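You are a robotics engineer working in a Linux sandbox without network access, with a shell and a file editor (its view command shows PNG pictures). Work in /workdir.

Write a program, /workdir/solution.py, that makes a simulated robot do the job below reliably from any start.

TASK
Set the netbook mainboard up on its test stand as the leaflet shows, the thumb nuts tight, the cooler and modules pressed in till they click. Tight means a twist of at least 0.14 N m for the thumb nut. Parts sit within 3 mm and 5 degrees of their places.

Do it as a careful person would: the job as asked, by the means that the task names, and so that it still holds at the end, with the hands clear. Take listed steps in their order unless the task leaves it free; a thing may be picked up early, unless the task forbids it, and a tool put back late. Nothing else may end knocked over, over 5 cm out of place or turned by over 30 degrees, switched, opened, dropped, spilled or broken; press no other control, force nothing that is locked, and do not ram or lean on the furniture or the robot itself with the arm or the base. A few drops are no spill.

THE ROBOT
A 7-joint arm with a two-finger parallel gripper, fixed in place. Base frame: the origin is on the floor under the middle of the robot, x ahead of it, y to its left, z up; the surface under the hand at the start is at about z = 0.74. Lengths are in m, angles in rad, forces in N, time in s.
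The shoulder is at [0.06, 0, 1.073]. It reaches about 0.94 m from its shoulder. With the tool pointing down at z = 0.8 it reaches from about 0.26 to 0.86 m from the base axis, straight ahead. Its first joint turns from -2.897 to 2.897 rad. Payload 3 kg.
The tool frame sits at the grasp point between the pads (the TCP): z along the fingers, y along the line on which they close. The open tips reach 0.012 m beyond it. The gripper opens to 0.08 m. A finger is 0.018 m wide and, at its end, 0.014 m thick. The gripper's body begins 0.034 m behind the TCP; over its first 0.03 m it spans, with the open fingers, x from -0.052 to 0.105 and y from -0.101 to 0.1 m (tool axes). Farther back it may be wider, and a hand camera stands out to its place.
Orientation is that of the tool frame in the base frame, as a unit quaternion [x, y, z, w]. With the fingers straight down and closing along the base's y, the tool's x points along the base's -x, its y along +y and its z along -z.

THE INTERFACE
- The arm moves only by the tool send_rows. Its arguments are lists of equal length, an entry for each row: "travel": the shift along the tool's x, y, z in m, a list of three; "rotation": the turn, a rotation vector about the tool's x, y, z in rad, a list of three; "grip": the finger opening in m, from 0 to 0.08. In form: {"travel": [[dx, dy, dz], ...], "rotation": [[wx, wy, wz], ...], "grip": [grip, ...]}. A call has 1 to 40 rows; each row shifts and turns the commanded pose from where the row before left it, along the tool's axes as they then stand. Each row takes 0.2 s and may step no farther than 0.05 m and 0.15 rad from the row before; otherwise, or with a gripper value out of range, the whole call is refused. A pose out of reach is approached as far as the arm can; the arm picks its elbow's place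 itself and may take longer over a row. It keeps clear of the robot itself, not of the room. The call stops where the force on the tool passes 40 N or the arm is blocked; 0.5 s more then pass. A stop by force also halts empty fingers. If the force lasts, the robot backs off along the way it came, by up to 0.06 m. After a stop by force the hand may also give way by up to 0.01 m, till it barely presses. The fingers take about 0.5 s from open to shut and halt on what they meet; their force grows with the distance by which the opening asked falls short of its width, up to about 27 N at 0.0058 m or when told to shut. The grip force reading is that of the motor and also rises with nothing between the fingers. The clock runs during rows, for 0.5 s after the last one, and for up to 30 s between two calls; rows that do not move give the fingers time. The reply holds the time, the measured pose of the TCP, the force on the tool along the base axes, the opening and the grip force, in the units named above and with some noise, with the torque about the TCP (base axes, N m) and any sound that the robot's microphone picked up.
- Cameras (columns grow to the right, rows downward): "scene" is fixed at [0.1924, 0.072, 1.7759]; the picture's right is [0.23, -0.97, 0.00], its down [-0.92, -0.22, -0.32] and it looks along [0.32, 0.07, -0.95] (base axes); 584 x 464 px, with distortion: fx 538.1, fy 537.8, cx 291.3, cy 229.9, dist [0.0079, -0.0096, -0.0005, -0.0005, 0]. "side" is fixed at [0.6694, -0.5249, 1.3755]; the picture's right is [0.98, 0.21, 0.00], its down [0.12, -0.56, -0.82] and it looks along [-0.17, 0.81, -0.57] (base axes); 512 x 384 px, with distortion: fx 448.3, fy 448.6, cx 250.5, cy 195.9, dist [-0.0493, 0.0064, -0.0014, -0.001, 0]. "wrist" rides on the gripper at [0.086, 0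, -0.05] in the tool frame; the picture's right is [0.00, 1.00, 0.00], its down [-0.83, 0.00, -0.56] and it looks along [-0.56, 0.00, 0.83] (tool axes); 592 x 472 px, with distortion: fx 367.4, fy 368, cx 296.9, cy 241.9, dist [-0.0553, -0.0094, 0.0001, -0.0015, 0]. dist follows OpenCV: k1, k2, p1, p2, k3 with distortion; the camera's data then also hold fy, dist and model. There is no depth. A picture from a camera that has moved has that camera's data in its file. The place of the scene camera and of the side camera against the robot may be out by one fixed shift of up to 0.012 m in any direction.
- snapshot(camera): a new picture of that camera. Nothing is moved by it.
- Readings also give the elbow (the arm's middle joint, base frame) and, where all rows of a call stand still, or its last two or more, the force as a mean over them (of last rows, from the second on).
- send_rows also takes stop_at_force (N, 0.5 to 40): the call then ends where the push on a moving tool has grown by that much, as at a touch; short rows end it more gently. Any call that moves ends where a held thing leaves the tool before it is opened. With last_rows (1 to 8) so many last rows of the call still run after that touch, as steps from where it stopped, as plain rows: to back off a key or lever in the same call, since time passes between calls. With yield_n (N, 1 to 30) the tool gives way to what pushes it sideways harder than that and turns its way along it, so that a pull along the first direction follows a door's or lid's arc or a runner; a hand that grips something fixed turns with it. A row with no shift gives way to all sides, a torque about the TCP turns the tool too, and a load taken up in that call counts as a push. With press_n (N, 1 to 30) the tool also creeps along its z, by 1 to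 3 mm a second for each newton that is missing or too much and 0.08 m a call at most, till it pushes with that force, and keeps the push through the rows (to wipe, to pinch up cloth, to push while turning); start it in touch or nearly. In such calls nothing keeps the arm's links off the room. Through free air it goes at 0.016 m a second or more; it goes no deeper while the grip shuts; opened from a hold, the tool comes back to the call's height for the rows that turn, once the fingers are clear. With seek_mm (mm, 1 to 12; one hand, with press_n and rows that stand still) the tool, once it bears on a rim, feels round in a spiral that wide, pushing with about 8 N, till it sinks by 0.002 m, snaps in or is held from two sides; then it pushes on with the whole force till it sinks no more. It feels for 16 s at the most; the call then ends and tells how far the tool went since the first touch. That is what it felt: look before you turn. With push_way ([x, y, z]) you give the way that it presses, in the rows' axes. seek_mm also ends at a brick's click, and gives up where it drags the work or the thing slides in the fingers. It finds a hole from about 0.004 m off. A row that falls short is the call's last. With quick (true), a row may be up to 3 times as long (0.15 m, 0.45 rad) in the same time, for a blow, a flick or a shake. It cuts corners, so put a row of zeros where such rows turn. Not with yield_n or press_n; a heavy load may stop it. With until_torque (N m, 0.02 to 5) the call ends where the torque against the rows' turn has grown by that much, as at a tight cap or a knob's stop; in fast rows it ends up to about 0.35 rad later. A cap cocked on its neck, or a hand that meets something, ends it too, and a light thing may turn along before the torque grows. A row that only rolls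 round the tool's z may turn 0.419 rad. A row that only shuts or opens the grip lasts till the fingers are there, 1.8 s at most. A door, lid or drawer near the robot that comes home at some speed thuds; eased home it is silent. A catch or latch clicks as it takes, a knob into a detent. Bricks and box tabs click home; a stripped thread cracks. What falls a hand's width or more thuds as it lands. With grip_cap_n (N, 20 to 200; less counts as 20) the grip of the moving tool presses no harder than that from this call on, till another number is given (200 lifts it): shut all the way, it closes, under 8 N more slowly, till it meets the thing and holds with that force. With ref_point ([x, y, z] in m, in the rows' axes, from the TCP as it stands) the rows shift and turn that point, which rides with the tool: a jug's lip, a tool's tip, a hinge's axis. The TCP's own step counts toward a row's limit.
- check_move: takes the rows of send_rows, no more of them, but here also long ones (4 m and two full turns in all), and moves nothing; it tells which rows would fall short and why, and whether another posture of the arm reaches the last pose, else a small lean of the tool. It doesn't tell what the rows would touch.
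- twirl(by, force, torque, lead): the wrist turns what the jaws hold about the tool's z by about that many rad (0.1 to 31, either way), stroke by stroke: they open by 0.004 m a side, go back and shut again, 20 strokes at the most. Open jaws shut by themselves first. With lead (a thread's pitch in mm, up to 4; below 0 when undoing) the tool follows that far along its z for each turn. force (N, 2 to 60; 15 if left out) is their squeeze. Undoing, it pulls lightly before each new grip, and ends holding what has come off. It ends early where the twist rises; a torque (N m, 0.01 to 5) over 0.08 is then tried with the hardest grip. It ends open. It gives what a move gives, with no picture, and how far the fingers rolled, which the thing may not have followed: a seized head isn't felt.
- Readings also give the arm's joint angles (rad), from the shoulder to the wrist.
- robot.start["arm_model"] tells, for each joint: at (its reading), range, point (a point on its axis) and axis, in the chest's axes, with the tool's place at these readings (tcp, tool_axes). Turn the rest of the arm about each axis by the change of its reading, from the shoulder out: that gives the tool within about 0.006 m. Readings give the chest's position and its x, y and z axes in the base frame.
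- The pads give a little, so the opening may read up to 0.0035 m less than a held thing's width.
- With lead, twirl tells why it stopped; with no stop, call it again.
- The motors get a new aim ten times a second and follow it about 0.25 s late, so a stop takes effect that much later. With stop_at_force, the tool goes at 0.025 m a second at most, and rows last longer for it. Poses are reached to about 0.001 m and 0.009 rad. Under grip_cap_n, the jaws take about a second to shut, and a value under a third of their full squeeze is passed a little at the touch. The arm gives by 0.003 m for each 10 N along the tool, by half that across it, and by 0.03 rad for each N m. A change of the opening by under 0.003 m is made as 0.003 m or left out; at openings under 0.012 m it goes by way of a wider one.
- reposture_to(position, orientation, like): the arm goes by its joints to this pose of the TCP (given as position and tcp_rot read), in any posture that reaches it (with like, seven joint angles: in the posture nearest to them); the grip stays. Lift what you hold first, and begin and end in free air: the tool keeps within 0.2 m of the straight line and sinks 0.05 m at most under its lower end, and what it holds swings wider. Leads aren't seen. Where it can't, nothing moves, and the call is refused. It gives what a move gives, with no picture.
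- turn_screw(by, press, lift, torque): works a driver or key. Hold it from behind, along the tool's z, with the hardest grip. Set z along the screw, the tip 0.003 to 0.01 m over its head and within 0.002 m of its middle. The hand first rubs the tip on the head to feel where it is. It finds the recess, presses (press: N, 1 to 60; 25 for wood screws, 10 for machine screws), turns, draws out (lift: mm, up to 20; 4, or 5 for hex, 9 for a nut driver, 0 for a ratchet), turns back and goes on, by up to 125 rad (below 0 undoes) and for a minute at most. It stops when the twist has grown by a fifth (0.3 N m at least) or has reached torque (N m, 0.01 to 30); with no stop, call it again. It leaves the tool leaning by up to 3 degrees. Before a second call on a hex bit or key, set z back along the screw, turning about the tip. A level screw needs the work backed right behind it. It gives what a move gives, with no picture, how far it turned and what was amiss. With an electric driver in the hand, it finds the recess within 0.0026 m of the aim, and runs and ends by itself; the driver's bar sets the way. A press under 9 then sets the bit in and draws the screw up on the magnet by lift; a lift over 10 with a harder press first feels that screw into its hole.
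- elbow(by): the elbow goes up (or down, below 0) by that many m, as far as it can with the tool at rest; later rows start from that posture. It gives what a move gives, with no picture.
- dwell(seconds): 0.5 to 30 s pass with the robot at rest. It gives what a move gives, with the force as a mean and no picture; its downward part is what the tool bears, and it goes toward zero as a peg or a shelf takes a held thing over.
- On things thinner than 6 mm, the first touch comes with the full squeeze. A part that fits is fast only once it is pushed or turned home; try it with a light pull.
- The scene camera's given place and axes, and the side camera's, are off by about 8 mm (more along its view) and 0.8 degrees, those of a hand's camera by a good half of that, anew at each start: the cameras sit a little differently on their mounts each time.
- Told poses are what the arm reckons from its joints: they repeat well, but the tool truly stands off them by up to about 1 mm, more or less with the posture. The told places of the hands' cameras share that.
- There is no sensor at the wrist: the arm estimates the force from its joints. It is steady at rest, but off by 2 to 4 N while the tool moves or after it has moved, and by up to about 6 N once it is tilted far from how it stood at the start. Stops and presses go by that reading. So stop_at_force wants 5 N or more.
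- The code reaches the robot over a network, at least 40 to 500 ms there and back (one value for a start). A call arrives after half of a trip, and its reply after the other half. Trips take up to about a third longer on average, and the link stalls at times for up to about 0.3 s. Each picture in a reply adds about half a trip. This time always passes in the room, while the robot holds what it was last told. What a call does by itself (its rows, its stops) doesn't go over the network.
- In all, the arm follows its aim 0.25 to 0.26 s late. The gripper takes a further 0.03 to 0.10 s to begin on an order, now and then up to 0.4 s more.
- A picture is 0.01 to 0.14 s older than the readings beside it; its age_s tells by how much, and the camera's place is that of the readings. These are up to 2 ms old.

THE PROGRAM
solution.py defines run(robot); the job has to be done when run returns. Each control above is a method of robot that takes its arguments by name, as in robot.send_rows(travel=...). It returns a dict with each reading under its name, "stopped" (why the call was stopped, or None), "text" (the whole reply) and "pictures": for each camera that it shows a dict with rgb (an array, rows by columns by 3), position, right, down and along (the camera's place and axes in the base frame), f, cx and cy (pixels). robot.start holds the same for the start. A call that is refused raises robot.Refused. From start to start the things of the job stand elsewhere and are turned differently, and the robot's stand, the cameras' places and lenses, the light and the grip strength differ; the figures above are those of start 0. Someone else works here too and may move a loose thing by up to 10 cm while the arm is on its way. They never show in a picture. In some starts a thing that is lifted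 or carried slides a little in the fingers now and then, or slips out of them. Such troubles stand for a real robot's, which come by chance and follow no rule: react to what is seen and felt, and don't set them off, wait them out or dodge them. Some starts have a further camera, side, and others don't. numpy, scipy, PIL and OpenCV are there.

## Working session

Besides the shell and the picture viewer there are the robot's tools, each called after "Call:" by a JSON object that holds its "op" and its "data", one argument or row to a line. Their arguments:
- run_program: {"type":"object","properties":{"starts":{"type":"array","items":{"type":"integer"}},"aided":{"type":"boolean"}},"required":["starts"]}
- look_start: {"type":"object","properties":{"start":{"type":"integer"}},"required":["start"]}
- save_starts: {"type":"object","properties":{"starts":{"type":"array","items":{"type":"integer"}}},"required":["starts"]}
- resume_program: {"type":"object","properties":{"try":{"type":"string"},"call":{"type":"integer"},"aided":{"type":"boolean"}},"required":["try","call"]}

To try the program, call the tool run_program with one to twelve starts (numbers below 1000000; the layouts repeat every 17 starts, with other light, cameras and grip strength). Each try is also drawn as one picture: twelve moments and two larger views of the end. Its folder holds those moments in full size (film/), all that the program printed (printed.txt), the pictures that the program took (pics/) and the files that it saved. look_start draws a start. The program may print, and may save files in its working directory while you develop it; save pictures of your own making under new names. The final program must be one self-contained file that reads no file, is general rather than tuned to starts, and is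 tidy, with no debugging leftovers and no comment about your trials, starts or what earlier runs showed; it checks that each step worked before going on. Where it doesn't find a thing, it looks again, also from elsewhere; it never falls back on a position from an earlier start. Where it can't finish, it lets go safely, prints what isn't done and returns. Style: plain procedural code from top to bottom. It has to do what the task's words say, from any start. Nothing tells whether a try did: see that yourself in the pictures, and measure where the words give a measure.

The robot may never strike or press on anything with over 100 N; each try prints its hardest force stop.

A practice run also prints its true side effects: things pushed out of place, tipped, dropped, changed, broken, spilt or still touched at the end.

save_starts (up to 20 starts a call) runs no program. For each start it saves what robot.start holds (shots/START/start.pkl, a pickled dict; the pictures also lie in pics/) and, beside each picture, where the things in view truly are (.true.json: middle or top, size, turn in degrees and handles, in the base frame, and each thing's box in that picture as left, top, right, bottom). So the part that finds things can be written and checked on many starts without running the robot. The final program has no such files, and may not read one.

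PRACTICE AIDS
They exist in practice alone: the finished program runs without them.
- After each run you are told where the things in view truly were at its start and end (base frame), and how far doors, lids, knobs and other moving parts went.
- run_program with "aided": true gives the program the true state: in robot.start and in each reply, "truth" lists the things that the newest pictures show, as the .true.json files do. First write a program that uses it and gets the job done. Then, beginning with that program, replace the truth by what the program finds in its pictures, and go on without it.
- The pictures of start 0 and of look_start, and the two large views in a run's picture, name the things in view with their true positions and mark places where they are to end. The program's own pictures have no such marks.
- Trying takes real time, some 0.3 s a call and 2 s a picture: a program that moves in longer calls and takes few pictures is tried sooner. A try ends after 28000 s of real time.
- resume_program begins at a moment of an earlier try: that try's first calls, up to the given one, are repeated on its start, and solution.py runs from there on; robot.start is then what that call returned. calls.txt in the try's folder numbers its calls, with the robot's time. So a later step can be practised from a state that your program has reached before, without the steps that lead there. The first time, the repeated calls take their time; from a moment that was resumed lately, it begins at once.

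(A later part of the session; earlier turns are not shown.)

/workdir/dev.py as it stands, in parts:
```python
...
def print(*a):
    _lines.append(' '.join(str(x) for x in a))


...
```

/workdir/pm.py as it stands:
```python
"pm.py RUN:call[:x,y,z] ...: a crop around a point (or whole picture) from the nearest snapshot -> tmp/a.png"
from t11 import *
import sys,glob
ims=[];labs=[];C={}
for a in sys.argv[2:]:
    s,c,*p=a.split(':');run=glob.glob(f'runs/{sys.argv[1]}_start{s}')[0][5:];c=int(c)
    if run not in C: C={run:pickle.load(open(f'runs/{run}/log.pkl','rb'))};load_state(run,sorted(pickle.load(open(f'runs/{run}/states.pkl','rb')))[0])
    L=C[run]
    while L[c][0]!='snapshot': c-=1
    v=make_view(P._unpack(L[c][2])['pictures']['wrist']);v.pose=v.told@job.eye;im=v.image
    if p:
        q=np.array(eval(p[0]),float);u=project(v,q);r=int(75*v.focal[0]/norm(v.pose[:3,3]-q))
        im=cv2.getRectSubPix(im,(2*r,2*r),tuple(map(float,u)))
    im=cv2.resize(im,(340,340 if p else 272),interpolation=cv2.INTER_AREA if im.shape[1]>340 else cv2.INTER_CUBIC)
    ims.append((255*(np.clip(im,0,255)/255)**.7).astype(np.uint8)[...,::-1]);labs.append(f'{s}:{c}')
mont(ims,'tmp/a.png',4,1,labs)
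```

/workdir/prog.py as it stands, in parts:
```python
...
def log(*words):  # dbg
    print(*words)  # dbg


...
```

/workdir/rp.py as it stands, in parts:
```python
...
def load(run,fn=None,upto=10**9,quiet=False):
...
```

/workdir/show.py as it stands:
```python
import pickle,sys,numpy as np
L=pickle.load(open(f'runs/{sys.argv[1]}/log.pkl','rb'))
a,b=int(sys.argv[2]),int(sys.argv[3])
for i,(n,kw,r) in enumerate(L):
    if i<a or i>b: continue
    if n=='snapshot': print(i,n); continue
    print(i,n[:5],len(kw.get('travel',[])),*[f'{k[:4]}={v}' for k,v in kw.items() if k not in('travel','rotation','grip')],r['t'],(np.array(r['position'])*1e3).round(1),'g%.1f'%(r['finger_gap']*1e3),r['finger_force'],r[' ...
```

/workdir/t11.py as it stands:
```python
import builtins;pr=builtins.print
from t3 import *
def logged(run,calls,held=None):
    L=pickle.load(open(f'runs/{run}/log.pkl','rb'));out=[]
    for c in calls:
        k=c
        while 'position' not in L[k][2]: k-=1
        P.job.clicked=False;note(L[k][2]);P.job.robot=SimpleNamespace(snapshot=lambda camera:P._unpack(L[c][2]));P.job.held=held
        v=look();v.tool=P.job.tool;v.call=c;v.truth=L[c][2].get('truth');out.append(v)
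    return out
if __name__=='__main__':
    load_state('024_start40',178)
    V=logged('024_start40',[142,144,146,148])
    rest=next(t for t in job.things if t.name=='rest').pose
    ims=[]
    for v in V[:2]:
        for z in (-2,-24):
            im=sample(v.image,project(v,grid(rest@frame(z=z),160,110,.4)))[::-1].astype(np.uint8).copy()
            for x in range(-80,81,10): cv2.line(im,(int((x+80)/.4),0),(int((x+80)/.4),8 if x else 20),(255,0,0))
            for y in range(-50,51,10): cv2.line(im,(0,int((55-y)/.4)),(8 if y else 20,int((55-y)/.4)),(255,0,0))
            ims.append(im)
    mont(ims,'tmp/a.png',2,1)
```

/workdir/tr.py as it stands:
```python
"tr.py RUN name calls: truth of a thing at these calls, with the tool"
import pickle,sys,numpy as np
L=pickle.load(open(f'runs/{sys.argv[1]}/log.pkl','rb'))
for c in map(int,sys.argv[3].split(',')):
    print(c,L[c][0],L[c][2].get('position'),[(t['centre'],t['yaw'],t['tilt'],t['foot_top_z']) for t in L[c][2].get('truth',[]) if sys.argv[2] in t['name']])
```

Call:
{"op": "run_program", "data": {
  "starts": [96,98,99,100,101,102,103,104,105,106,107,108],
  "aided": true
}}

```text
start 96: the program ran to its end; ended at 2638 s after 1151 calls; force stops 0; side effects: none; picture: runs/033_start96/film.png
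truly, at the start (base frame, m): nylon spacer middle [0.313, 0.569, 0.746], turned -87.0 degrees; nylon spacer middle [0.354, 0.456, 0.746], turned -111.0 degrees; nylon spacer middle [0.626, 0.532, 0.746], turned -122.0 degrees; nylon spacer middle [0.325, 0.416, 0.746], turned 54.0 degrees; netbook mainboard middle [0.436, 0.631, 0.769], turned -57.0 degrees; thumb nut middle [0.429, 0.396, 0.746], turned 18.0 degrees; thumb nut middle [0.628, 0.094, 0.746], turned 98.0 degrees; thumb nut middle [0.515, 0.259, 0.746], turned -14.0 degrees; thumb nut middle [0.831, 0.31, 0.746], turned 146.0 degrees; copper heat sink middle [0.754, 0.206, 0.751], turned -52.0 degrees; clip-on fan middle [0.459, 0.229, 0.747], turned -135.0 degrees; memory module middle [0.722, 0.334, 0.759], turned -130.0 degrees; memory module middle [0.698, 0.307, 0.759], turned -130.0 degrees; drive card middle [0.654, 0.295, 0.765], turned -40.0 degrees; radio card middle [0.694, 0.262, 0.759], turned -40.0 degrees; fault code display middle [0.631, 0.268, 0.761], turned -40.0 degrees
truly, at the end (base frame, m): nylon spacer middle [0.486, 0.466, 0.754], turned -108.0 degrees; nylon spacer middle [0.546, 0.526, 0.754], turned -129.0 degrees; nylon spacer middle [0.638, 0.432, 0.754], turned -132.0 degrees; nylon spacer middle [0.579, 0.373, 0.754], turned 8.0 degrees; netbook mainboard middle [0.562, 0.449, 0.766], turned -46.0 degrees; thumb nut middle [0.545, 0.525, 0.768], turned -87.0 degrees; thumb nut middle [0.486, 0.466, 0.768], turned 106.0 degrees; thumb nut middle [0.639, 0.432, 0.768], turned -40.0 degrees; thumb nut middle [0.579, 0.373, 0.768], turned 96.0 degrees; copper heat sink middle [0.546, 0.466, 0.775], turned -46.0 degrees; clip-on fan middle [0.546, 0.466, 0.788],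 turned -136.0 degrees; memory module middle [0.595, 0.432, 0.777], turned -46.0 degrees; memory module middle [0.581, 0.447, 0.777], turned -45.0 degrees; drive card middle [0.576, 0.495, 0.783], turned -45.0 degrees; radio card middle [0.514, 0.435, 0.777], turned -45.0 degrees; fault code display middle [0.547, 0.4, 0.779], turned -46.0 degrees
Trying again: the hand was blocked on its way to the radio card.
Trying again: the fault display slipped out of the fingers.
Trying again: the hand was blocked on its way to the fault display.
Trying again: the hand was blocked on its way to the fault display.
Trying again: the clock battery slipped out of the fingers.
The mainboard is set up.
The mainboard is set up.

start 98: the program ran to its end; ended at 5762 s after 2719 calls; force stops 1, the hardest at 40 N; side effects: none; picture: runs/033_start98/film.png
truly, at the start (base frame, m): nylon spacer middle [0.378, 0.425, 0.746], turned 120.0 degrees; nylon spacer middle [0.352, 0.355, 0.746], turned -58.0 degrees; nylon spacer middle [0.27, 0.485, 0.746], turned 127.0 degrees; nylon spacer middle [0.459, 0.181, 0.746], turned 136.0 degrees; netbook mainboard middle [0.432, 0.549, 0.769], turned -48.0 degrees; thumb nut middle [0.37, 0.234, 0.746], turned -80.0 degrees; thumb nut middle [0.687, 0.036, 0.746], turned -43.0 degrees; thumb nut middle [0.846, 0.189, 0.746], turned -168.0 degrees; thumb nut middle [0.744, 0.352, 0.746], turned -101.0 degrees; copper heat sink middle [0.73, 0.152, 0.751], turned -45.0 degrees; clip-on fan middle [0.682, 0.408, 0.747], turned -5.0 degrees; memory module middle [0.708, 0.287, 0.759], turned -137.0 degrees; memory module middle [0.681, 0.262, 0.759], turned -137.0 degrees; drive card middle [0.636, 0.255, 0.765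], turned -47.0 degrees; radio card middle [0.672, 0.218, 0.759], turned -47.0 degrees; fault code display middle [0.61, 0.231, 0.761], turned -47.0 degrees
truly, at the end (base frame, m): nylon spacer middle [0.545, 0.454, 0.754], turned 106.0 degrees; nylon spacer middle [0.579, 0.303, 0.754], turned -105.0 degrees; nylon spacer middle [0.486, 0.395, 0.754], turned 115.0 degrees; nylon spacer middle [0.639, 0.361, 0.754], turned 154.0 degrees; netbook mainboard middle [0.563, 0.378, 0.766], turned -45.0 degrees; thumb nut middle [0.545, 0.455, 0.768], turned -39.0 degrees; thumb nut middle [0.579, 0.302, 0.768], turned -63.0 degrees; thumb nut middle [0.486, 0.395, 0.768], turned 134.0 degrees; thumb nut middle [0.639, 0.361, 0.768], turned -121.0 degrees; copper heat sink middle [0.546, 0.395, 0.775], turned -45.0 degrees; clip-on fan middle [0.546, 0.395, 0.788], turned 46.0 degrees; memory module middle [0.596, 0.362, 0.777], turned -45.0 degrees; memory module middle [0.582, 0.377, 0.777], turned -45.0 degrees; drive card middle [0.44, 0.24, 0.742], turned 166.0 degrees; radio card middle [0.5, 0.442, 0.75], turned 43.0 degrees; fault code display middle [0.599, 0.245, 0.761], turned -49.0 degrees
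Trying again: the fingers missed the boot stick.
Trying again: the fingers missed the boot stick.
Trying again: the fingers missed the boot stick.
Not finished (test goes on): the boot stick would not go on
Trying again: the clock battery slipped out of the fingers.
The mainboard is set up.
The mainboard is set up.

start 99: the program ran to its end; ended at 2100 s after 968 calls; force stops 0; side effects: none; picture: runs/033_start99/film.png
truly, at the start (base frame, m): nylon spacer middle [0.281, 0.362, 0.746], turned -36.0 degrees; nylon spacer middle [0.134, 0.363, 0.746], turned -63.0 degrees; nylon spacer middle [0.594, 0.329, 0.746], turned 59.0 degrees; nylon spacer middle [0.28, 0.251, 0.746], turned -156.0 degrees; netbook mainboard middle [0.294, 0.495, 0.769], turned -43.0 degrees; thumb nut middle [0.349, 0.232, 0.746], turned 22.0 degrees; thumb nut middle [0.403, 0.161, 0.746], turned 35.0 degrees; thumb nut middle [0.505, 0.017, 0.746], turned 105.0 degrees; thumb nut middle [0.564, 0.018, 0.746], turned 22.0 degrees; copper heat sink middle [0.58, -0.076, 0.751], turned 140.0 degrees; clip-on fan middle [0.691, 0.124, 0.747], turned 120.0 degrees; memory module middle [0.631, 0.213, 0.759], turned -136.0 degrees; memory module middle [0.605, 0.188, 0.759], turned -136.0 degrees; drive card middle [0.56, 0.181, 0.765], turned -46.0 degrees; radio card middle [0.596, 0.144, 0.759], turned -46.0 degrees; fault code display middle [0.534, 0.157, 0.761], turned -46.0 degrees
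truly, at the end (base frame, m): nylon spacer middle [0.475, 0.385, 0.754], turned -53.0 degrees; nylon spacer middle [0.415, 0.324, 0.754], turned -129.0 degrees; nylon spacer middle [0.568, 0.291, 0.754], turned 58.0 degrees; nylon spacer middle [0.509, 0.232, 0.754], turned 158.0 degrees; netbook mainboard middle [0.492, 0.308, 0.766], turned -45.0 degrees; thumb nut middle [0.474, 0.384, 0.768], turned -60.0 degrees; thumb nut middle [0.568, 0.291, 0.768], turned 34.0 degrees; thumb nut middle [0.508, 0.231, 0.768], turned 66.0 degrees; thumb nut middle [0.415, 0.325, 0.768], turned -20.0 degrees; copper heat sink middle [0.475, 0.325, 0.775], turned 135.0 degrees; clip-on fan middle [0.475, 0.325, 0.788], turned 135.0 degrees; memory module middle [0.525, 0.291, 0.777], turned -45.0 degrees; memory module middle [0.511, 0.306, 0.777], turned -45.0 degrees; drive card middle [0.505, 0.354, 0.783], turned -45.0 degrees; radio card middle [0.444, 0.294, 0.777], turned -45.0 degrees; fault code display middle [0.477, 0.259, 0.779], turned -45.0 degrees
Trying again: the memory module slipped out of the fingers.
Trying again: there is no room to grasp the memory module.
Trying again: the radio card slipped out of the fingers.
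The mainboard is set up.
The mainboard is set up.

start 100: the program ran to its end; ended at 2279 s after 1018 calls; force stops 1, the hardest at 40 N; side effects: none; picture: runs/033_start100/film.png
truly, at the start (base frame, m): nylon spacer middle [0.418, 0.109, 0.746], turned -49.0 degrees; nylon spacer middle [0.358, 0.087, 0.746], turned -84.0 degrees; nylon spacer middle [0.491, 0.085, 0.746], turned -167.0 degrees; nylon spacer middle [0.447, 0.167, 0.746], turned -65.0 degrees; netbook mainboard middle [0.543, 0.198, 0.769], turned -90.0 degrees; thumb nut middle [0.295, -0.273, 0.746], turned -142.0 degrees; thumb nut middle [0.391, -0.048, 0.746], turned 40.0 degrees; thumb nut middle [0.287, -0.004, 0.746], turned 50.0 degrees; thumb nut middle [0.319, -0.051, 0.746], turned -151.0 degrees; copper heat sink middle [0.506, -0.327, 0.751], turned -126.0 degrees; clip-on fan middle [0.367, -0.331, 0.747], turned 83.0 degrees; memory module middle [0.532, -0.192, 0.759], turned -177.0 degrees; memory module middle [0.496, -0.194, 0.759], turned -177.0 degrees; drive card middle [0.457, -0.171, 0.765], turned -87.0 degrees; radio card middle [0.46, -0.222, 0.759], turned -87.0 degrees; fault code display middle [0.421, -0.173, 0.761], turned -87.0 degrees
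truly, at the end (base frame, m): nylon spacer middle [0.558, 0.036, 0.754], turned -65.0 degrees; nylon spacer middle [0.473, -0.095, 0.754], turned -135.0 degrees; nylon spacer middle [0.558, -0.096, 0.754], turned -165.0 degrees; nylon spacer middle [0.473, 0.037, 0.754], turned -29.0 degrees; netbook mainboard middle [0.515, -0.03, 0.766], turned -90.0 degrees; thumb nut middle [0.473, 0.036, 0.768], turned -126.0 degrees; thumb nut middle [0.557, -0.096, 0.768], turned -30.0 degrees; thumb nut middle [0.473, -0.096, 0.768], turned -32.0 degrees; thumb nut middle [0.557, 0.036, 0.768], turned -42.0 degrees; copper heat sink middle [0.515, -0.006, 0.775], turned -90.0 degrees; clip-on fan middle [0.515, -0.006, 0.788], turned 90.0 degrees; memory module middle [0.527, -0.065, 0.777], turned -90.0 degrees; memory module middle [0.527, -0.044, 0.777], turned -90.0 degrees; drive card middle [0.557, -0.007, 0.783], turned -90.0 degrees; radio card middle [0.471, -0.006, 0.777], turned -91.0 degrees; fault code display middle [0.47, -0.054, 0.779], turned -90.0 degrees
Trying again: the nut slipped out of the fingers.
Trying again: the memory module slipped out of the fingers.
Trying again: the radio card slipped out of the fingers.
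Trying again: the fault display slipped out of the fingers.
The mainboard is set up.
The mainboard is set up.

start 101: the program ran to its end; ended at 1807 s after 939 calls; force stops 0; side effects: none; picture: runs/033_start101/film.png
truly, at the start (base frame, m): nylon spacer middle [0.432, 0.479, 0.746], turned -111.0 degrees; nylon spacer middle [0.178, 0.381, 0.746], turned 144.0 degrees; nylon spacer middle [0.274, 0.338, 0.746], turned 145.0 degrees; nylon spacer middle [0.155, 0.467, 0.746], turned -18.0 degrees; netbook mainboard middle [0.33, 0.546, 0.769], turned -47.0 degrees; thumb nut middle [0.514, 0.5, 0.746], turned -11.0 degrees; thumb nut middle [0.364, 0.323, 0.746], turned 33.0 degrees; thumb nut middle [0.566, 0.148, 0.746], turned -59.0 degrees; thumb nut middle [0.405, 0.303, 0.746], turned 176.0 degrees; copper heat sink middle [0.464, 0.122, 0.751], turned 134.0 degrees; clip-on fan middle [0.655, 0.087, 0.747], turned 22.0 degrees; memory module middle [0.666, 0.318, 0.759], turned -133.0 degrees; memory module middle [0.642, 0.291, 0.759], turned -133.0 degrees; drive card middle [0.597, 0.281, 0.765], turned -43.0 degrees; radio card middle [0.636, 0.246, 0.759], turned -43.0 degrees; fault code display middle [0.573, 0.255, 0.761], turned -43.0 degrees
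truly, at the end (base frame, m): nylon spacer middle [0.568, 0.361, 0.754], turned -113.0 degrees; nylon spacer middle [0.509, 0.302, 0.754], turned 121.0 degrees; nylon spacer middle [0.475, 0.454, 0.754], turned 128.0 degrees; nylon spacer middle [0.415, 0.396, 0.754], turned -56.0 degrees; netbook mainboard middle [0.492, 0.378, 0.766], turned -45.0 degrees; thumb nut middle [0.568, 0.361, 0.768], turned -70.0 degrees; thumb nut middle [0.415, 0.395, 0.768], turned -21.0 degrees; thumb nut middle [0.508, 0.302, 0.768], turned -5.0 degrees; thumb nut middle [0.474, 0.455, 0.768], turned 119.0 degrees; copper heat sink middle [0.475, 0.395, 0.775], turned 135.0 degrees; clip-on fan middle [0.475, 0.395, 0.788], turned 45.0 degrees; memory module middle [0.525, 0.362, 0.777], turned -45.0 degrees; memory module middle [0.51, 0.377, 0.777], turned -46.0 degrees; drive card middle [0.505, 0.425, 0.783], turned -46.0 degrees; radio card middle [0.444, 0.364, 0.777], turned -45.0 degrees; fault code display middle [0.477, 0.33, 0.779], turned -45.0 degrees
Trying again: the nut is not between the fingers.
Trying again: the memory module slipped out of the fingers.
The mainboard is set up.
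The mainboard is set up.

start 102: the program ran to its end; ended at 2599 s after 1254 calls; force stops 0; side effects: none; picture: runs/033_start102/film.png
truly, at the start (base frame, m): nylon spacer middle [0.455, 0.442, 0.746], turned -36.0 degrees; nylon spacer middle [0.324, 0.21, 0.746], turned -6.0 degrees; nylon spacer middle [0.439, 0.067, 0.746], turned -104.0 degrees; nylon spacer middle [0.639, 0.295, 0.746], turned -164.0 degrees; netbook mainboard middle [0.296, 0.436, 0.769], turned -11.0 degrees; thumb nut middle [0.387, 0.205, 0.746], turned 34.0 degrees; thumb nut middle [0.675, -0.025, 0.746], turned -30.0 degrees; thumb nut middle [0.258, 0.234, 0.746], turned -161.0 degrees; thumb nut middle [0.63, -0.039, 0.746], turned 70.0 degrees; copper heat sink middle [0.839, 0.192, 0.751], turned 75.0 degrees; clip-on fan middle [0.676, 0.065, 0.747], turned -149.0 degrees; memory module middle [0.64, 0.198, 0.759], turned -126.0 degrees; memory module middle [0.619, 0.168, 0.759], turned -126.0 degrees; drive card middle [0.577, 0.153, 0.765], turned -36.0 degrees; radio card middle [0.619, 0.123, 0.759], turned -36.0 degrees; fault code display middle [0.556, 0.124, 0.761], turned -36.0 degrees
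truly, at the end (base frame, m): nylon spacer middle [0.475, 0.384, 0.754], turned -81.0 degrees; nylon spacer middle [0.416, 0.324, 0.754], turned 9.0 degrees; nylon spacer middle [0.509, 0.232, 0.754], turned -118.0 degrees; nylon spacer middle [0.568, 0.291, 0.754], turned -149.0 degrees; netbook mainboard middle [0.492, 0.308, 0.766], turned -45.0 degrees; thumb nut middle [0.568, 0.291, 0.768], turned -48.0 degrees; thumb nut middle [0.415, 0.325, 0.768], turned -40.0 degrees; thumb nut middle [0.474, 0.384, 0.768], turned 73.0 degrees; thumb nut middle [0.508, 0.231, 0.768], turned 42.0 degrees; copper heat sink middle [0.475, 0.325, 0.775], turned 135.0 degrees; clip-on fan middle [0.475, 0.325, 0.788], turned -135.0 degrees; memory module middle [0.525, 0.291, 0.777], turned -45.0 degrees; memory module middle [0.51, 0.306, 0.777], turned -45.0 degrees; drive card middle [0.505, 0.354, 0.783], turned -45.0 degrees; radio card middle [0.444, 0.294, 0.777], turned -46.0 degrees; fault code display middle [0.477, 0.259, 0.779], turned -45.0 degrees
Trying again: the spacer slipped out of the fingers.
Trying again: the drive card slipped out of the fingers.
Trying again: the radio card slipped out of the fingers.
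Trying again: the fault display slipped out of the fingers.
Trying again: the fingers missed the fault display.
The mainboard is set up.
The mainboard is set up.

start 103: the program ran to its end; ended at 2138 s after 988 calls; force stops 0; side effects: none; picture: runs/033_start103/film.png
truly, at the start (base frame, m): nylon spacer middle [0.23, 0.382, 0.746], turned -150.0 degrees; nylon spacer middle [0.45, 0.494, 0.746], turned 152.0 degrees; nylon spacer middle [0.561, 0.391, 0.746], turned -26.0 degrees; nylon spacer middle [0.219, 0.428, 0.746], turned -114.0 degrees; netbook mainboard middle [0.371, 0.449, 0.769], turned -45.0 degrees; thumb nut middle [0.473, 0.384, 0.746], turned 45.0 degrees; thumb nut middle [0.462, 0.04, 0.746], turned -28.0 degrees; thumb nut middle [0.787, 0.048, 0.746], turned 144.0 degrees; thumb nut middle [0.904, 0.148, 0.746], turned 140.0 degrees; copper heat sink middle [0.576, 0.003, 0.751], turned 81.0 degrees; clip-on fan middle [0.638, -0.035, 0.747], turned 29.0 degrees; memory module middle [0.735, 0.166, 0.759], turned -131.0 degrees; memory module middle [0.712, 0.139, 0.759], turned -131.0 degrees; drive card middle [0.668, 0.128, 0.765], turned -41.0 degrees; radio card middle [0.707, 0.094, 0.759], turned -41.0 degrees; fault code display middle [0.644, 0.101, 0.761], turned -41.0 degrees
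truly, at the end (base frame, m): nylon spacer middle [0.544, 0.196, 0.754], turned 144.0 degrees; nylon spacer middle [0.603, 0.256, 0.754], turned -22.0 degrees; nylon spacer middle [0.451, 0.289, 0.754], turned -136.0 degrees; netbook mainboard middle [0.527, 0.272, 0.766], turned -45.0 degrees; thumb nut middle [0.603, 0.255, 0.768], turned 35.0 degrees; thumb nut middle [0.51, 0.349, 0.768], turned 37.0 degrees; thumb nut middle [0.544, 0.196, 0.768], turned 154.0 degrees; thumb nut middle [0.45, 0.289, 0.768], turned 43.0 degrees; copper heat sink middle [0.51, 0.289, 0.775], turned 135.0 degrees; clip-on fan middle [0.51, 0.289, 0.788], turned 45.0 degrees; memory module middle [0.56, 0.256, 0.777], turned -45.0 degrees; memory module middle [0.546, 0.271, 0.777], turned -45.0 degrees; drive card middle [0.54, 0.319, 0.783], turned -45.0 degrees; radio card middle [0.479, 0.258, 0.777], turned -46.0 degrees; fault code display middle [0.512, 0.224, 0.779], turned -46.0 degrees; boot stick middle [0.569, 0.23, 0.785], turned -45.0 degrees
Trying again: the nut slipped out of the fingers.
Trying again: the memory module slipped out of the fingers.
Trying again: the memory module slipped out of the fingers.
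The mainboard is set up.
The mainboard is set up.

start 104: the program ran to its end; ended at 2484 s after 1226 calls; force stops 0; side effects: none; picture: runs/033_start104/film.png
truly, at the start (base frame, m): nylon spacer middle [0.579, 0.645, 0.746], turned -56.0 degrees; nylon spacer middle [0.333, 0.305, 0.746], turned 55.0 degrees; nylon spacer middle [0.528, 0.133, 0.746], turned 63.0 degrees; nylon spacer middle [0.494, 0.582, 0.746], turned -89.0 degrees; netbook mainboard middle [0.406, 0.405, 0.769], turned -14.0 degrees; thumb nut middle [0.471, 0.267, 0.746], turned 169.0 degrees; thumb nut middle [0.687, 0.412, 0.746], turned -81.0 degrees; thumb nut middle [0.672, 0.081, 0.746], turned -98.0 degrees; thumb nut middle [0.567, 0.224, 0.746], turned 135.0 degrees; copper heat sink middle [0.709, 0.027, 0.751], turned -93.0 degrees; clip-on fan middle [0.608, 0.137, 0.747], turned 76.0 degrees; memory module middle [0.808, 0.233, 0.759], turned -134.0 degrees; memory module middle [0.783, 0.207, 0.759], turned -134.0 degrees; drive card middle [0.738, 0.198, 0.765], turned -44.0 degrees; radio card middle [0.776, 0.163, 0.759], turned -44.0 degrees; fault code display middle [0.714, 0.172, 0.761], turned -44.0 degrees
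truly, at the end (base frame, m): nylon spacer middle [0.521, 0.36, 0.754], turned 94.0 degrees; nylon spacer middle [0.615, 0.267, 0.754], turned 19.0 degrees; nylon spacer middle [0.674, 0.325, 0.754], turned 80.0 degrees; nylon spacer middle [0.581, 0.419, 0.754], turned -98.0 degrees; netbook mainboard middle [0.598, 0.343, 0.766], turned -45.0 degrees; thumb nut middle [0.581, 0.419, 0.768], turned -153.0 degrees; thumb nut middle [0.674, 0.326, 0.768], turned -115.0 degrees; thumb nut middle [0.521, 0.36, 0.768], turned -130.0 degrees; thumb nut middle [0.614, 0.267, 0.768], turned 171.0 degrees; copper heat sink middle [0.582, 0.36, 0.775], turned -45.0 degrees; clip-on fan middle [0.582, 0.36, 0.788], turned 135.0 degrees; memory module middle [0.632, 0.327, 0.777], turned -45.0 degrees; memory module middle [0.617, 0.342, 0.777], turned -45.0 degrees; drive card middle [0.611, 0.39, 0.783], turned -45.0 degrees; radio card middle [0.55, 0.329, 0.777], turned -45.0 degrees; fault code display middle [0.584, 0.294, 0.779], turned -45.0 degrees
Trying again: the fingers missed the memory module.
Trying again: the fingers missed the memory module.
Trying again: the drive card slipped out of the fingers.
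Trying again: the radio card slipped out of the fingers.
Trying again: the fingers missed the radio card.
The mainboard is set up.
The mainboard is set up.

start 105: the program ran to its end; ended at 2589 s after 1298 calls; force stops 0; side effects: none; picture: runs/033_start105/film.png
truly, at the start (base frame, m): nylon spacer middle [0.305, 0.314, 0.746], turned -171.0 degrees; nylon spacer middle [0.251, 0.414, 0.746], turned -2.0 degrees; nylon spacer middle [0.431, 0.51, 0.746], turned 86.0 degrees; nylon spacer middle [0.203, 0.403, 0.746], turned -113.0 degrees; netbook mainboard middle [0.363, 0.459, 0.769], turned -42.0 degrees; thumb nut middle [0.62, 0.407, 0.746], turned 77.0 degrees; thumb nut middle [0.571, 0.105, 0.746], turned -137.0 degrees; thumb nut middle [0.629, 0.021, 0.746], turned 4.0 degrees; thumb nut middle [0.366, 0.216, 0.746], turned 28.0 degrees; copper heat sink middle [0.396, 0.307, 0.751], turned 102.0 degrees; clip-on fan middle [0.738, 0.06, 0.747], turned -6.0 degrees; memory module middle [0.761, 0.242, 0.759], turned -154.0 degrees; memory module middle [0.729, 0.226, 0.759], turned -154.0 degrees; drive card middle [0.684, 0.234, 0.765], turned -64.0 degrees; radio card middle [0.707, 0.187, 0.759], turned -64.0 degrees; fault code display middle [0.652, 0.218, 0.761], turned -64.0 degrees
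truly, at the end (base frame, m): nylon spacer middle [0.51, 0.42, 0.754], turned 174.0 degrees; nylon spacer middle [0.543, 0.266, 0.754], turned -63.0 degrees; nylon spacer middle [0.604, 0.326, 0.754], turned 80.0 degrees; nylon spacer middle [0.45, 0.359, 0.754], turned -136.0 degrees; netbook mainboard middle [0.527, 0.343, 0.766], turned -46.0 degrees; thumb nut middle [0.603, 0.326, 0.768], turned -6.0 degrees; thumb nut middle [0.544, 0.267, 0.768], turned -9.0 degrees; thumb nut middle [0.45, 0.36, 0.768], turned -7.0 degrees; thumb nut middle [0.51, 0.419, 0.768], turned -50.0 degrees; copper heat sink middle [0.51, 0.36, 0.775], turned 134.0 degrees; clip-on fan middle [0.51, 0.36, 0.788], turned 45.0 degrees; memory module middle [0.56, 0.326, 0.777], turned -45.0 degrees; memory module middle [0.545, 0.341, 0.777], turned -45.0 degrees; drive card middle [0.54, 0.389, 0.783], turned -45.0 degrees; radio card middle [0.479, 0.329, 0.777], turned -45.0 degrees; fault code display middle [0.512, 0.294, 0.779], turned -46.0 degrees
Trying again: the heat sink slipped out of the fingers.
Trying again: the memory module slipped out of the fingers.
Trying again: the radio card slipped out of the fingers.
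Trying again: the fault display slipped out of the fingers.
Trying again: the fault display slipped out of the fingers.
The mainboard is set up.
The mainboard is set up.

start 106: the program ran to its end; ended at 1962 s after 1005 calls; force stops 2, the hardest at 40 N; side effects: none; picture: runs/033_start106/film.png
truly, at the start (base frame, m): nylon spacer middle [0.438, 0.524, 0.746], turned 52.0 degrees; nylon spacer middle [0.351, 0.257, 0.746], turned 128.0 degrees; nylon spacer middle [0.438, 0.105, 0.746], turned 4.0 degrees; nylon spacer middle [0.389, 0.245, 0.746], turned 16.0 degrees; netbook mainboard middle [0.262, 0.507, 0.769], turned -66.0 degrees; thumb nut middle [0.507, -0.017, 0.746], turned -144.0 degrees; thumb nut middle [0.541, 0.02, 0.746], turned -168.0 degrees; thumb nut middle [0.555, -0.034, 0.746], turned 174.0 degrees; thumb nut middle [0.536, 0.236, 0.746], turned 175.0 degrees; copper heat sink middle [0.51, 0.088, 0.751], turned -5.0 degrees; clip-on fan middle [0.379, 0.156, 0.747], turned -101.0 degrees; memory module middle [0.669, 0.22, 0.759], turned -137.0 degrees; memory module middle [0.643, 0.195, 0.759], turned -137.0 degrees; drive card middle [0.598, 0.189, 0.765], turned -47.0 degrees; radio card middle [0.634, 0.151, 0.759], turned -47.0 degrees; fault code display middle [0.572, 0.164, 0.761], turned -47.0 degrees
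truly, at the end (base frame, m): nylon spacer middle [0.44, 0.42, 0.754], turned 89.0 degrees; nylon spacer middle [0.472, 0.266, 0.754], turned 137.0 degrees; nylon spacer middle [0.38, 0.36, 0.754], turned 55.0 degrees; nylon spacer middle [0.533, 0.325, 0.754], turned 31.0 degrees; netbook mainboard middle [0.457, 0.343, 0.766], turned -45.0 degrees; thumb nut middle [0.473, 0.267, 0.768], turned 173.0 degrees; thumb nut middle [0.439, 0.419, 0.768], turned 99.0 degrees; thumb nut middle [0.38, 0.36, 0.768], turned -44.0 degrees; thumb nut middle [0.532, 0.326, 0.768], turned 72.0 degrees; copper heat sink middle [0.44, 0.36, 0.775], turned -46.0 degrees; clip-on fan middle [0.44, 0.36, 0.788], turned -45.0 degrees; memory module middle [0.49, 0.327, 0.777], turned -45.0 degrees; memory module middle [0.475, 0.341, 0.777], turned -45.0 degrees; drive card middle [0.47, 0.39, 0.783], turned -45.0 degrees; radio card middle [0.408, 0.329, 0.777], turned -46.0 degrees; fault code display middle [0.441, 0.294, 0.779], turned -46.0 degrees
The mainboard is set up.
The mainboard is set up.

start 107: the program ran to its end; ended at 2587 s after 1194 calls; force stops 0; side effects: none; picture: runs/033_start107/film.png
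truly, at the start (base frame, m): nylon spacer middle [0.335, 0.223, 0.746], turned 83.0 degrees; nylon spacer middle [0.474, 0.415, 0.746], turned 156.0 degrees; nylon spacer middle [0.304, 0.394, 0.746], turned -129.0 degrees; nylon spacer middle [0.363, 0.263, 0.746], turned -49.0 degrees; netbook mainboard middle [0.407, 0.484, 0.769], turned -45.0 degrees; thumb nut middle [0.411, 0.316, 0.746], turned 21.0 degrees; thumb nut middle [0.552, 0.048, 0.746], turned -41.0 degrees; thumb nut middle [0.643, -0.033, 0.746], turned 121.0 degrees; thumb nut middle [0.573, -0.017, 0.746], turned 90.0 degrees; copper heat sink middle [0.829, 0.147, 0.751], turned 5.0 degrees; clip-on fan middle [0.732, 0.018, 0.747], turned 122.0 degrees; memory module middle [0.763, 0.224, 0.759], turned -135.0 degrees; memory module middle [0.738, 0.199, 0.759], turned -135.0 degrees; drive card middle [0.693, 0.191, 0.765], turned -46.0 degrees; radio card middle [0.73, 0.154, 0.759], turned -45.0 degrees; fault code display middle [0.667, 0.166, 0.761], turned -45.0 degrees
truly, at the end (base frame, m): nylon spacer middle [0.578, 0.231, 0.754], turned 53.0 degrees; nylon spacer middle [0.638, 0.291, 0.754], turned 111.0 degrees; nylon spacer middle [0.486, 0.324, 0.754], turned 165.0 degrees; nylon spacer middle [0.545, 0.383, 0.754], turned -51.0 degrees; netbook mainboard middle [0.563, 0.308, 0.766], turned -45.0 degrees; thumb nut middle [0.639, 0.291, 0.768], turned -7.0 degrees; thumb nut middle [0.545, 0.384, 0.768], turned -54.0 degrees; thumb nut middle [0.486, 0.325, 0.768], turned 126.0 degrees; thumb nut middle [0.579, 0.231, 0.768], turned 52.0 degrees; copper heat sink middle [0.546, 0.325, 0.775], turned -45.0 degrees; clip-on fan middle [0.546, 0.325, 0.788], turned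 135.0 degrees; memory module middle [0.596, 0.291, 0.777], turned -45.0 degrees; memory module middle [0.581, 0.306, 0.777], turned -45.0 degrees; drive card middle [0.576, 0.354, 0.783], turned -45.0 degrees; radio card middle [0.515, 0.294, 0.777], turned -45.0 degrees; fault code display middle [0.548, 0.259, 0.779], turned -45.0 degrees
Trying again: the nut slipped out of the fingers.
Trying again: the nut slipped out of the fingers.
Trying again: the fan slipped out of the fingers.
Trying again: the memory module slipped out of the fingers.
Trying again: the clock battery slipped out of the fingers.
The mainboard is set up.
The mainboard is set up.

start 108: the program ran to its end; ended at 2056 s after 946 calls; force stops 0; side effects: none; picture: runs/033_start108/film.png
truly, at the start (base frame, m): nylon spacer middle [0.296, 0.358, 0.746], turned -163.0 degrees; nylon spacer middle [0.464, 0.672, 0.746], turned 107.0 degrees; nylon spacer middle [0.363, 0.326, 0.746], turned 105.0 degrees; nylon spacer middle [0.647, 0.426, 0.746], turned 147.0 degrees; netbook mainboard middle [0.386, 0.514, 0.769], turned -73.0 degrees; thumb nut middle [0.883, 0.312, 0.746], turned -30.0 degrees; thumb nut middle [0.821, 0.232, 0.746], turned 127.0 degrees; thumb nut middle [0.452, 0.31, 0.746], turned -123.0 degrees; thumb nut middle [0.62, 0.058, 0.746], turned 119.0 degrees; copper heat sink middle [0.665, 0.014, 0.751], turned -158.0 degrees; clip-on fan middle [0.512, 0.233, 0.747], turned -99.0 degrees; memory module middle [0.74, 0.24, 0.759], turned -128.0 degrees; memory module middle [0.718, 0.212, 0.759], turned -128.0 degrees; drive card middle [0.674, 0.199, 0.765], turned -38.0 degrees; radio card middle [0.715, 0.167, 0.759], turned -38.0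 degrees; fault code display middle [0.652, 0.171, 0.761], turned -38.0 degrees
truly, at the end (base frame, m): nylon spacer middle [0.486, 0.396, 0.754], turned 146.0 degrees; nylon spacer middle [0.546, 0.455, 0.754], turned 120.0 degrees; nylon spacer middle [0.579, 0.302, 0.754], turned 65.0 degrees; nylon spacer middle [0.639, 0.362, 0.754], turned 140.0 degrees; netbook mainboard middle [0.562, 0.379, 0.766], turned -45.0 degrees; thumb nut middle [0.486, 0.395, 0.768], turned 100.0 degrees; thumb nut middle [0.545, 0.455, 0.768], turned 81.0 degrees; thumb nut middle [0.639, 0.361, 0.768], turned 166.0 degrees; thumb nut middle [0.579, 0.302, 0.768], turned 103.0 degrees; copper heat sink middle [0.545, 0.396, 0.775], turned -45.0 degrees; clip-on fan middle [0.545, 0.396, 0.788], turned -45.0 degrees; memory module middle [0.595, 0.362, 0.777], turned -45.0 degrees; memory module middle [0.58, 0.377, 0.777], turned -45.0 degrees; drive card middle [0.574, 0.425, 0.783], turned -45.0 degrees; radio card middle [0.513, 0.365, 0.777], turned -45.0 degrees; fault code display middle [0.546, 0.33, 0.779], turned -45.0 degrees
Trying again: the spacer is not between the fingers.
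Trying again: the drive card slipped out of the fingers.
Trying again: the fault display slipped out of the fingers.
The mainboard is set up.
The mainboard is set up.
```

```bash
cd /workdir; python3 - <<'E'
import pickle,glob
for d in sorted(glob.glob('runs/033_*')):
    L=pickle.load(open(d+'/log.pkl','rb'))
    for n,(name,kw,r) in enumerate(L):
        s=r.get('stopped') or ''
        if s and 'as was asked' not in s and 'twist' not in s and 'sank' not in s and name!='twirl' and 'left the' not in s and 'leaves' not in s: print(d[-3:],n,name,s[:150],r.get('position'),r.get('ft_force'),r.get('heard'))
E
sed -n '/^drive card t/,$p' runs/033_start98/out.txt | grep -vE "^    place|  sight|  close|  grasp" | sed -e 's/ \[(.*//' -e 's/: the force on.*//' -e 's/Trying again: /!/' -e 's/  */ /g' | cut -c1-140 | head -60
```

```text
100 481 send_rows stopped in row 3: the force on the tool passed its limit at 40 N (the readings are from after the stop); the commanded pose is now the measured one [0.4726, 0.0354, 0.7851] [1.1, -0.6, 0.6] None
106 365 send_rows stopped in row 1: the force on the tool passed its limit at 40 N (the readings are from after the stop); the commanded pose is now the measured one [0.4734, 0.2661, 0.7866] [-0.3, -0.8, 1.3] None
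t98 1807 send_rows stopped in row 12: the force on the tool passed its limit at 40 N (the readings are from after the stop); the commanded pose is now the measured one [0.3988, 0.2832, 0.7529] [0.2, -1.0, 2.7] None
drive card t 1917 call 851
 gap 21.9 16.9 [-1.8 -0. -0.2]
 injected drop drive card 859
!the drive card slipped out of the fingers.
 at call 859 [605.3 310. 822.1]
 fit [607.6 278.8 750.1] lean 89 fit 0.44 sil 0.37
drive card t 1980 call 884
!there is no room to grasp the drive card.
 fit [607.6 279. 750. ] lean 89 fit 0.43 sil 0.37
drive card t 2035 call 907
!there is no room to grasp the drive card.
 fit [607.6 278.9 750.2] lean 89 fit 0.45 sil 0.37
 nudge -0.19 [567.5 268.1 761.3] [1. 0.3 0. ] call 932
 nudged [39.4 10. -0.3] [0.6, -2.3, 0.7]
 fit [633. 284.1 746.9] lean 104 fit 0.46 sil 0.38
drive card t 2162 call 961
!there is no room to grasp the drive card.
 fit [632.9 284.1 746.8] lean 104 fit 0.46 sil 0.38
 nudge -0.69 [610. 270.9 763.3] [0.9 0.5 0. ] call 984
 nudged [34.6 20.5 0.1] [-2.7, -1.8, 0.9]
 fit [635.2 285.4 746.9] lean 104 fit 0.51 sil 0.40
drive card t 2286 call 1013
 rescue lean 104 hand [ 0. 0. -0. -1.3] [8. 0. 9.1] [-1. 0. 0.] 32 value -0.60 call 1013
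 down 12.012505836506762 [0.2, -2.5, 1.9]
 gap 21.3 16.7 [8.1 0. 9.7]
 deeper 0.56 [-0.1 -0.2 0.2] [-2.0, -3.0, 1.8] call 1022
!the fingers missed the drive card.
 fit [525.9 464.1 754.8] lean 89 fit 0.31 sil 0.22
 fit [486.5 424.5 754.8] lean 89 fit 0.31 sil 0.23
 fit [580.7 276.4 745.6] lean 91 fit 0.28 sil 0.20
 fit [281.4 279.3 745.8] lean 89 fit 0.28 sil 0.23
 fit [329.1 231.6 745.5] lean 89 fit 0.27 sil 0.23
 fit [365.9 194.6 745.2] lean 89 fit 0.28 sil 0.24
 fit [137.6 855.7 764.7] lean 94 fit 0.15 sil 0.07
 fit [171.1 187.5 750.1] lean 89 fit 0.30 sil 0.16
 fit [126.7 777.4 760.4] lean 87 fit 0.15 sil 0.08
drive card t 2628 call 1150
 rescue lean 89 hand [ 0. 0. -0. -1.6] [-2. 0. 6.6] [-0. -0. -1.] 52.0 value -1.72 call 1150
!the hand was blocked on its way to the drive card.
 fit [526.8 464.9 755. ] lean 89 fit 0.31 sil 0.22
 fit [483.4 421.5 755.2] lean 89 fit 0.32 sil 0.23
 fit [588.2 422. 762.7] lean 91 fit 0.33 sil 0.23
 fit [298.8 663.5 747.8] lean 88 fit 0.28 sil 0.25
 fit [302.2 261. 747.3] lean 89 fit 0.31 sil 0.25
 fit [709.6 307.8 750.4] lean 90 fit 0.27 sil 0.29
 fit [139.7 809.9 754.1] lean 78 fit 0.17 sil 0.10
 fit [166.1 745.4 755.5] lean 59 fit 0.12 sil 0.08
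 fit [171.7 189.6 751. ] lean 88 fit 0.27 sil 0.13
 nudge -1.25 [623.7 412.5 781.3] [-1. 0.3 0. ] call 1298
 nudged [-38.8 11.4 -0.7] [0.8, -2.0, 2.1]
 fit [708.9 307.6 746. ] lean 92 fit 0.33 sil 0.30
 fit [652.3 377.3 756. ] lean 92 fit 0.27 sil 0.21
 fit [484.4 422.6 755.2] lean 89 fit 0.32 sil 0.24
 fit [357. 204.3 745.9] lean 89 fit 0.29 sil 0.22
 fit [581. 194.3 756.7] lean 90 fit 0.31 sil 0.25
 fit [709.5 307.6 750.2] lean 90 fit 0.27 sil 0.30
 fit [150.5 805. 756.8] lean 107 fit 0.23 sil 0.08
 fit [171.2 193.1 752. ] lean 90 fit 0.26 sil 0.14
drive card t 3286 call 1424
!there is no room to grasp the drive card.
```

```bash
cd /workdir && python3 show.py 033_start98 1016 1034 | cut -c1-200; python3 tr.py 033_start98 drive 1012,1021,1022,1023,1024,1025,1030,1036,1050 ; python3 pm.py 033 98:1012:635,285,747 98:1031 98:1035 98:1037; python3 show.py 033_start100 476 484 | cut -c1-220; python3 show.py 033_start106 360 368 | cut -c1-220
```

```text
1016 send_ 4 2301.3 [628.8 292.3 796.8] g32.4 0.1 [-2.3, -0.4, 0.7]   
1017 send_ 12 stop=8 2304.5 [628.6 292.1 752.8] g32.4 0.0 [0.2, -2.5, 1.9]   
1018 send_ 1 2306.3 [628.6 292.1 753. ] g21.3 16.7 [-0.2, -2.5, 1.9]   
1019 send_ 5 2308.0 [628.7 292.1 762.4] g21.3 16.6 [0.4, -0.9, 0.6]   
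1020 send_ 21 2313.2 [481.5 395.4 815.9] g21.3 16.4 [-0.1, 0.0, -0.5]   
1021 send_ 21 stop=6 2318.2 [480.7 395.8 785.4] g21.3 17.0 [-2.0, -3.0, 1.8]   
1022 send_ 1 2319.6 [480.7 395.8 785.4] g27.3 0.1 [-2.1, -2.9, 1.8]   
1023 send_ 6 stop=8 2321.5 [470.  396.3 784.3] g27.3 0.0 [0.7, -2.0, -0.3]   
1024 send_ 1 2322.7 [470.2 396.2 784.2] g21.0 6.6 [0.5, -1.4, -0.4]   
1025 send_ 1 2323.8 [470.2 396.2 784.1] g26.1 0.0 [0.5, -1.4, -0.4]   
1026 send_ 7 2325.9 [469.8 396.1 832.3] g26.1 0.0 [0.5, -1.9, -0.5]   
1027 send_ 1 2326.8 [469.9 396.2 832.3] g26.1 0.0 [0.6, -1.8, -0.6]   
1028 send_ 1 2327.9 [469.9 396.2 832.7] g80.1 0.0 [0.4, -2.1, -0.3]   
1029 send_ 9 2330.6 [450.3 430.4 961.9] g80.1 0.0 [0.6, -2.2, -0.4]   
1030 snapshot
1031 send_ 16 2334.9 [450.5 360.2 961.7] g80.1 0.1 [0.3, -0.5, 1.6]   
1032 snapshot
1033 send_ 16 2339.2 [521.4 354.8 961.9] g80.1 0.2 [-1.1, -0.7, 1.1]   
1034 snapshot
1012 snapshot None [([0.635, 0.285, 0.746], -137.0, 105, [0.739, 0.753])]
1021 send_rows [0.4807, 0.3958, 0.7854] [([0.489, 0.396, 0.777], -91.0, 91, [0.775, 0.779])]
1022 send_rows [0.4807, 0.3958, 0.7854] [([0.489, 0.396, 0.776], -91.0, 90, [0.774, 0.778])]
1023 send_rows [0.47, 0.3963, 0.7843] [([0.489, 0.396, 0.776], -91.0, 90, [0.774, 0.778])]
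1024 send_rows [0.4702, 0.3962, 0.7842] [([0.489, 0.396, 0.776], -90.0, 90, [0.775, 0.778])]
1025 send_rows [0.4702, 0.3962, 0.7841] [([0.489, 0.393, 0.776], -90.0, 90, [0.775, 0.778])]
1030 snapshot None [([0.443, 0.396, 0.951], -133.0, 81, [0.947, 0.956])]
1036 snapshot None [([0.499, 0.44, 0.951], 125.0, 81, [0.946, 0.956])]
1050 snapshot None [([0.468, 0.387, 0.852], -131.0, 82, [0.847, 0.857])]
476 send_ 2 stop=8 1160.6 [472.7  34.9 791.6] g18.9 17.7 [0.4, -0.1, 0.2]   
477 send_ 1 stop=7 1161.5 [472.5  34.9 790.2] g18.9 17.7 [0.1, -0.6, 0.5]   
478 send_ 1 stop=7 1162.5 [472.5  34.7 788.7] g18.9 17.4 [0.2, -0.2, 0.9]   
479 send_ 1 stop=7 1163.5 [472.7  34.9 787.2] g18.9 17.7 [0.4, -0.8, 0.8]   
480 send_ 1 stop=7 1164.5 [471.7  34.9 784.9] g18.9 17.7 [0.0, -0.5, 0.4]   
481 send_ 12 stop=7 1165.7 [472.6  35.4 785.1] g19.3 4.8 [1.1, -0.6, 0.6]  stopped in row 3: the force on the tool passed its limit at  
482 send_ 1 1166.9 [472.6  35.4 785.1] g24.4 0.0 [1.2, -0.8, 0.5]   
483 send_ 6 1168.8 [472.1  35.5 832.1] g24.4 0.0 [1.1, -0.1, -0.1]   
484 send_ 1 1170.2 [472.1  35.5 832. ] g80.0 0.1 [1.1, -0.2, 0.0]   
360 snapshot
361 send_ 2 stop=8 880.4 [472.2 266.4 793.5] g18.7 18.5 [-0.4, 0.3, 2.1]   
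362 send_ 2 stop=7 881.4 [473.6 266.6 791.4] g18.7 19.0 [-0.1, -0.5, 1.0]   
363 send_ 1 stop=7 882.3 [472.7 265.7 790.2] g18.7 17.9 [-0.3, -0.4, 1.1]   
364 send_ 1 stop=7 883.1 [473.4 266.7 788.7] g18.7 18.3 [-0.2, -0.5, 1.1]   
365 send_ 1 stop=7 884.3 [473.4 266.1 786.6] g18.7 16.0 [-0.3, -0.8, 1.3]  stopped in row 1: the force on the tool passed its limit at  
366 send_ 2 pres=8 seek=5 push=[-0.010473204418507905, -0.004280492256609604, 0.9999359926391532] 894.3 [472.2 267.9 782.1] g18.7 16.0 [0.2, -0.7, 2.4]  stopped in row 2: it sank and bears again, or is held from t 
367 twirl 0 by=6 forc=15 torq=0.2 lead=0.8 919.4 [473.3 266.5 782.6] g29.6 0.1 [-0.8, -0.4, 0.1]   
368 send_ 1 920.4 [473.3 266.5 782.6] g24.6 0.2 [-1.0, -0.3, 0.0]   
```

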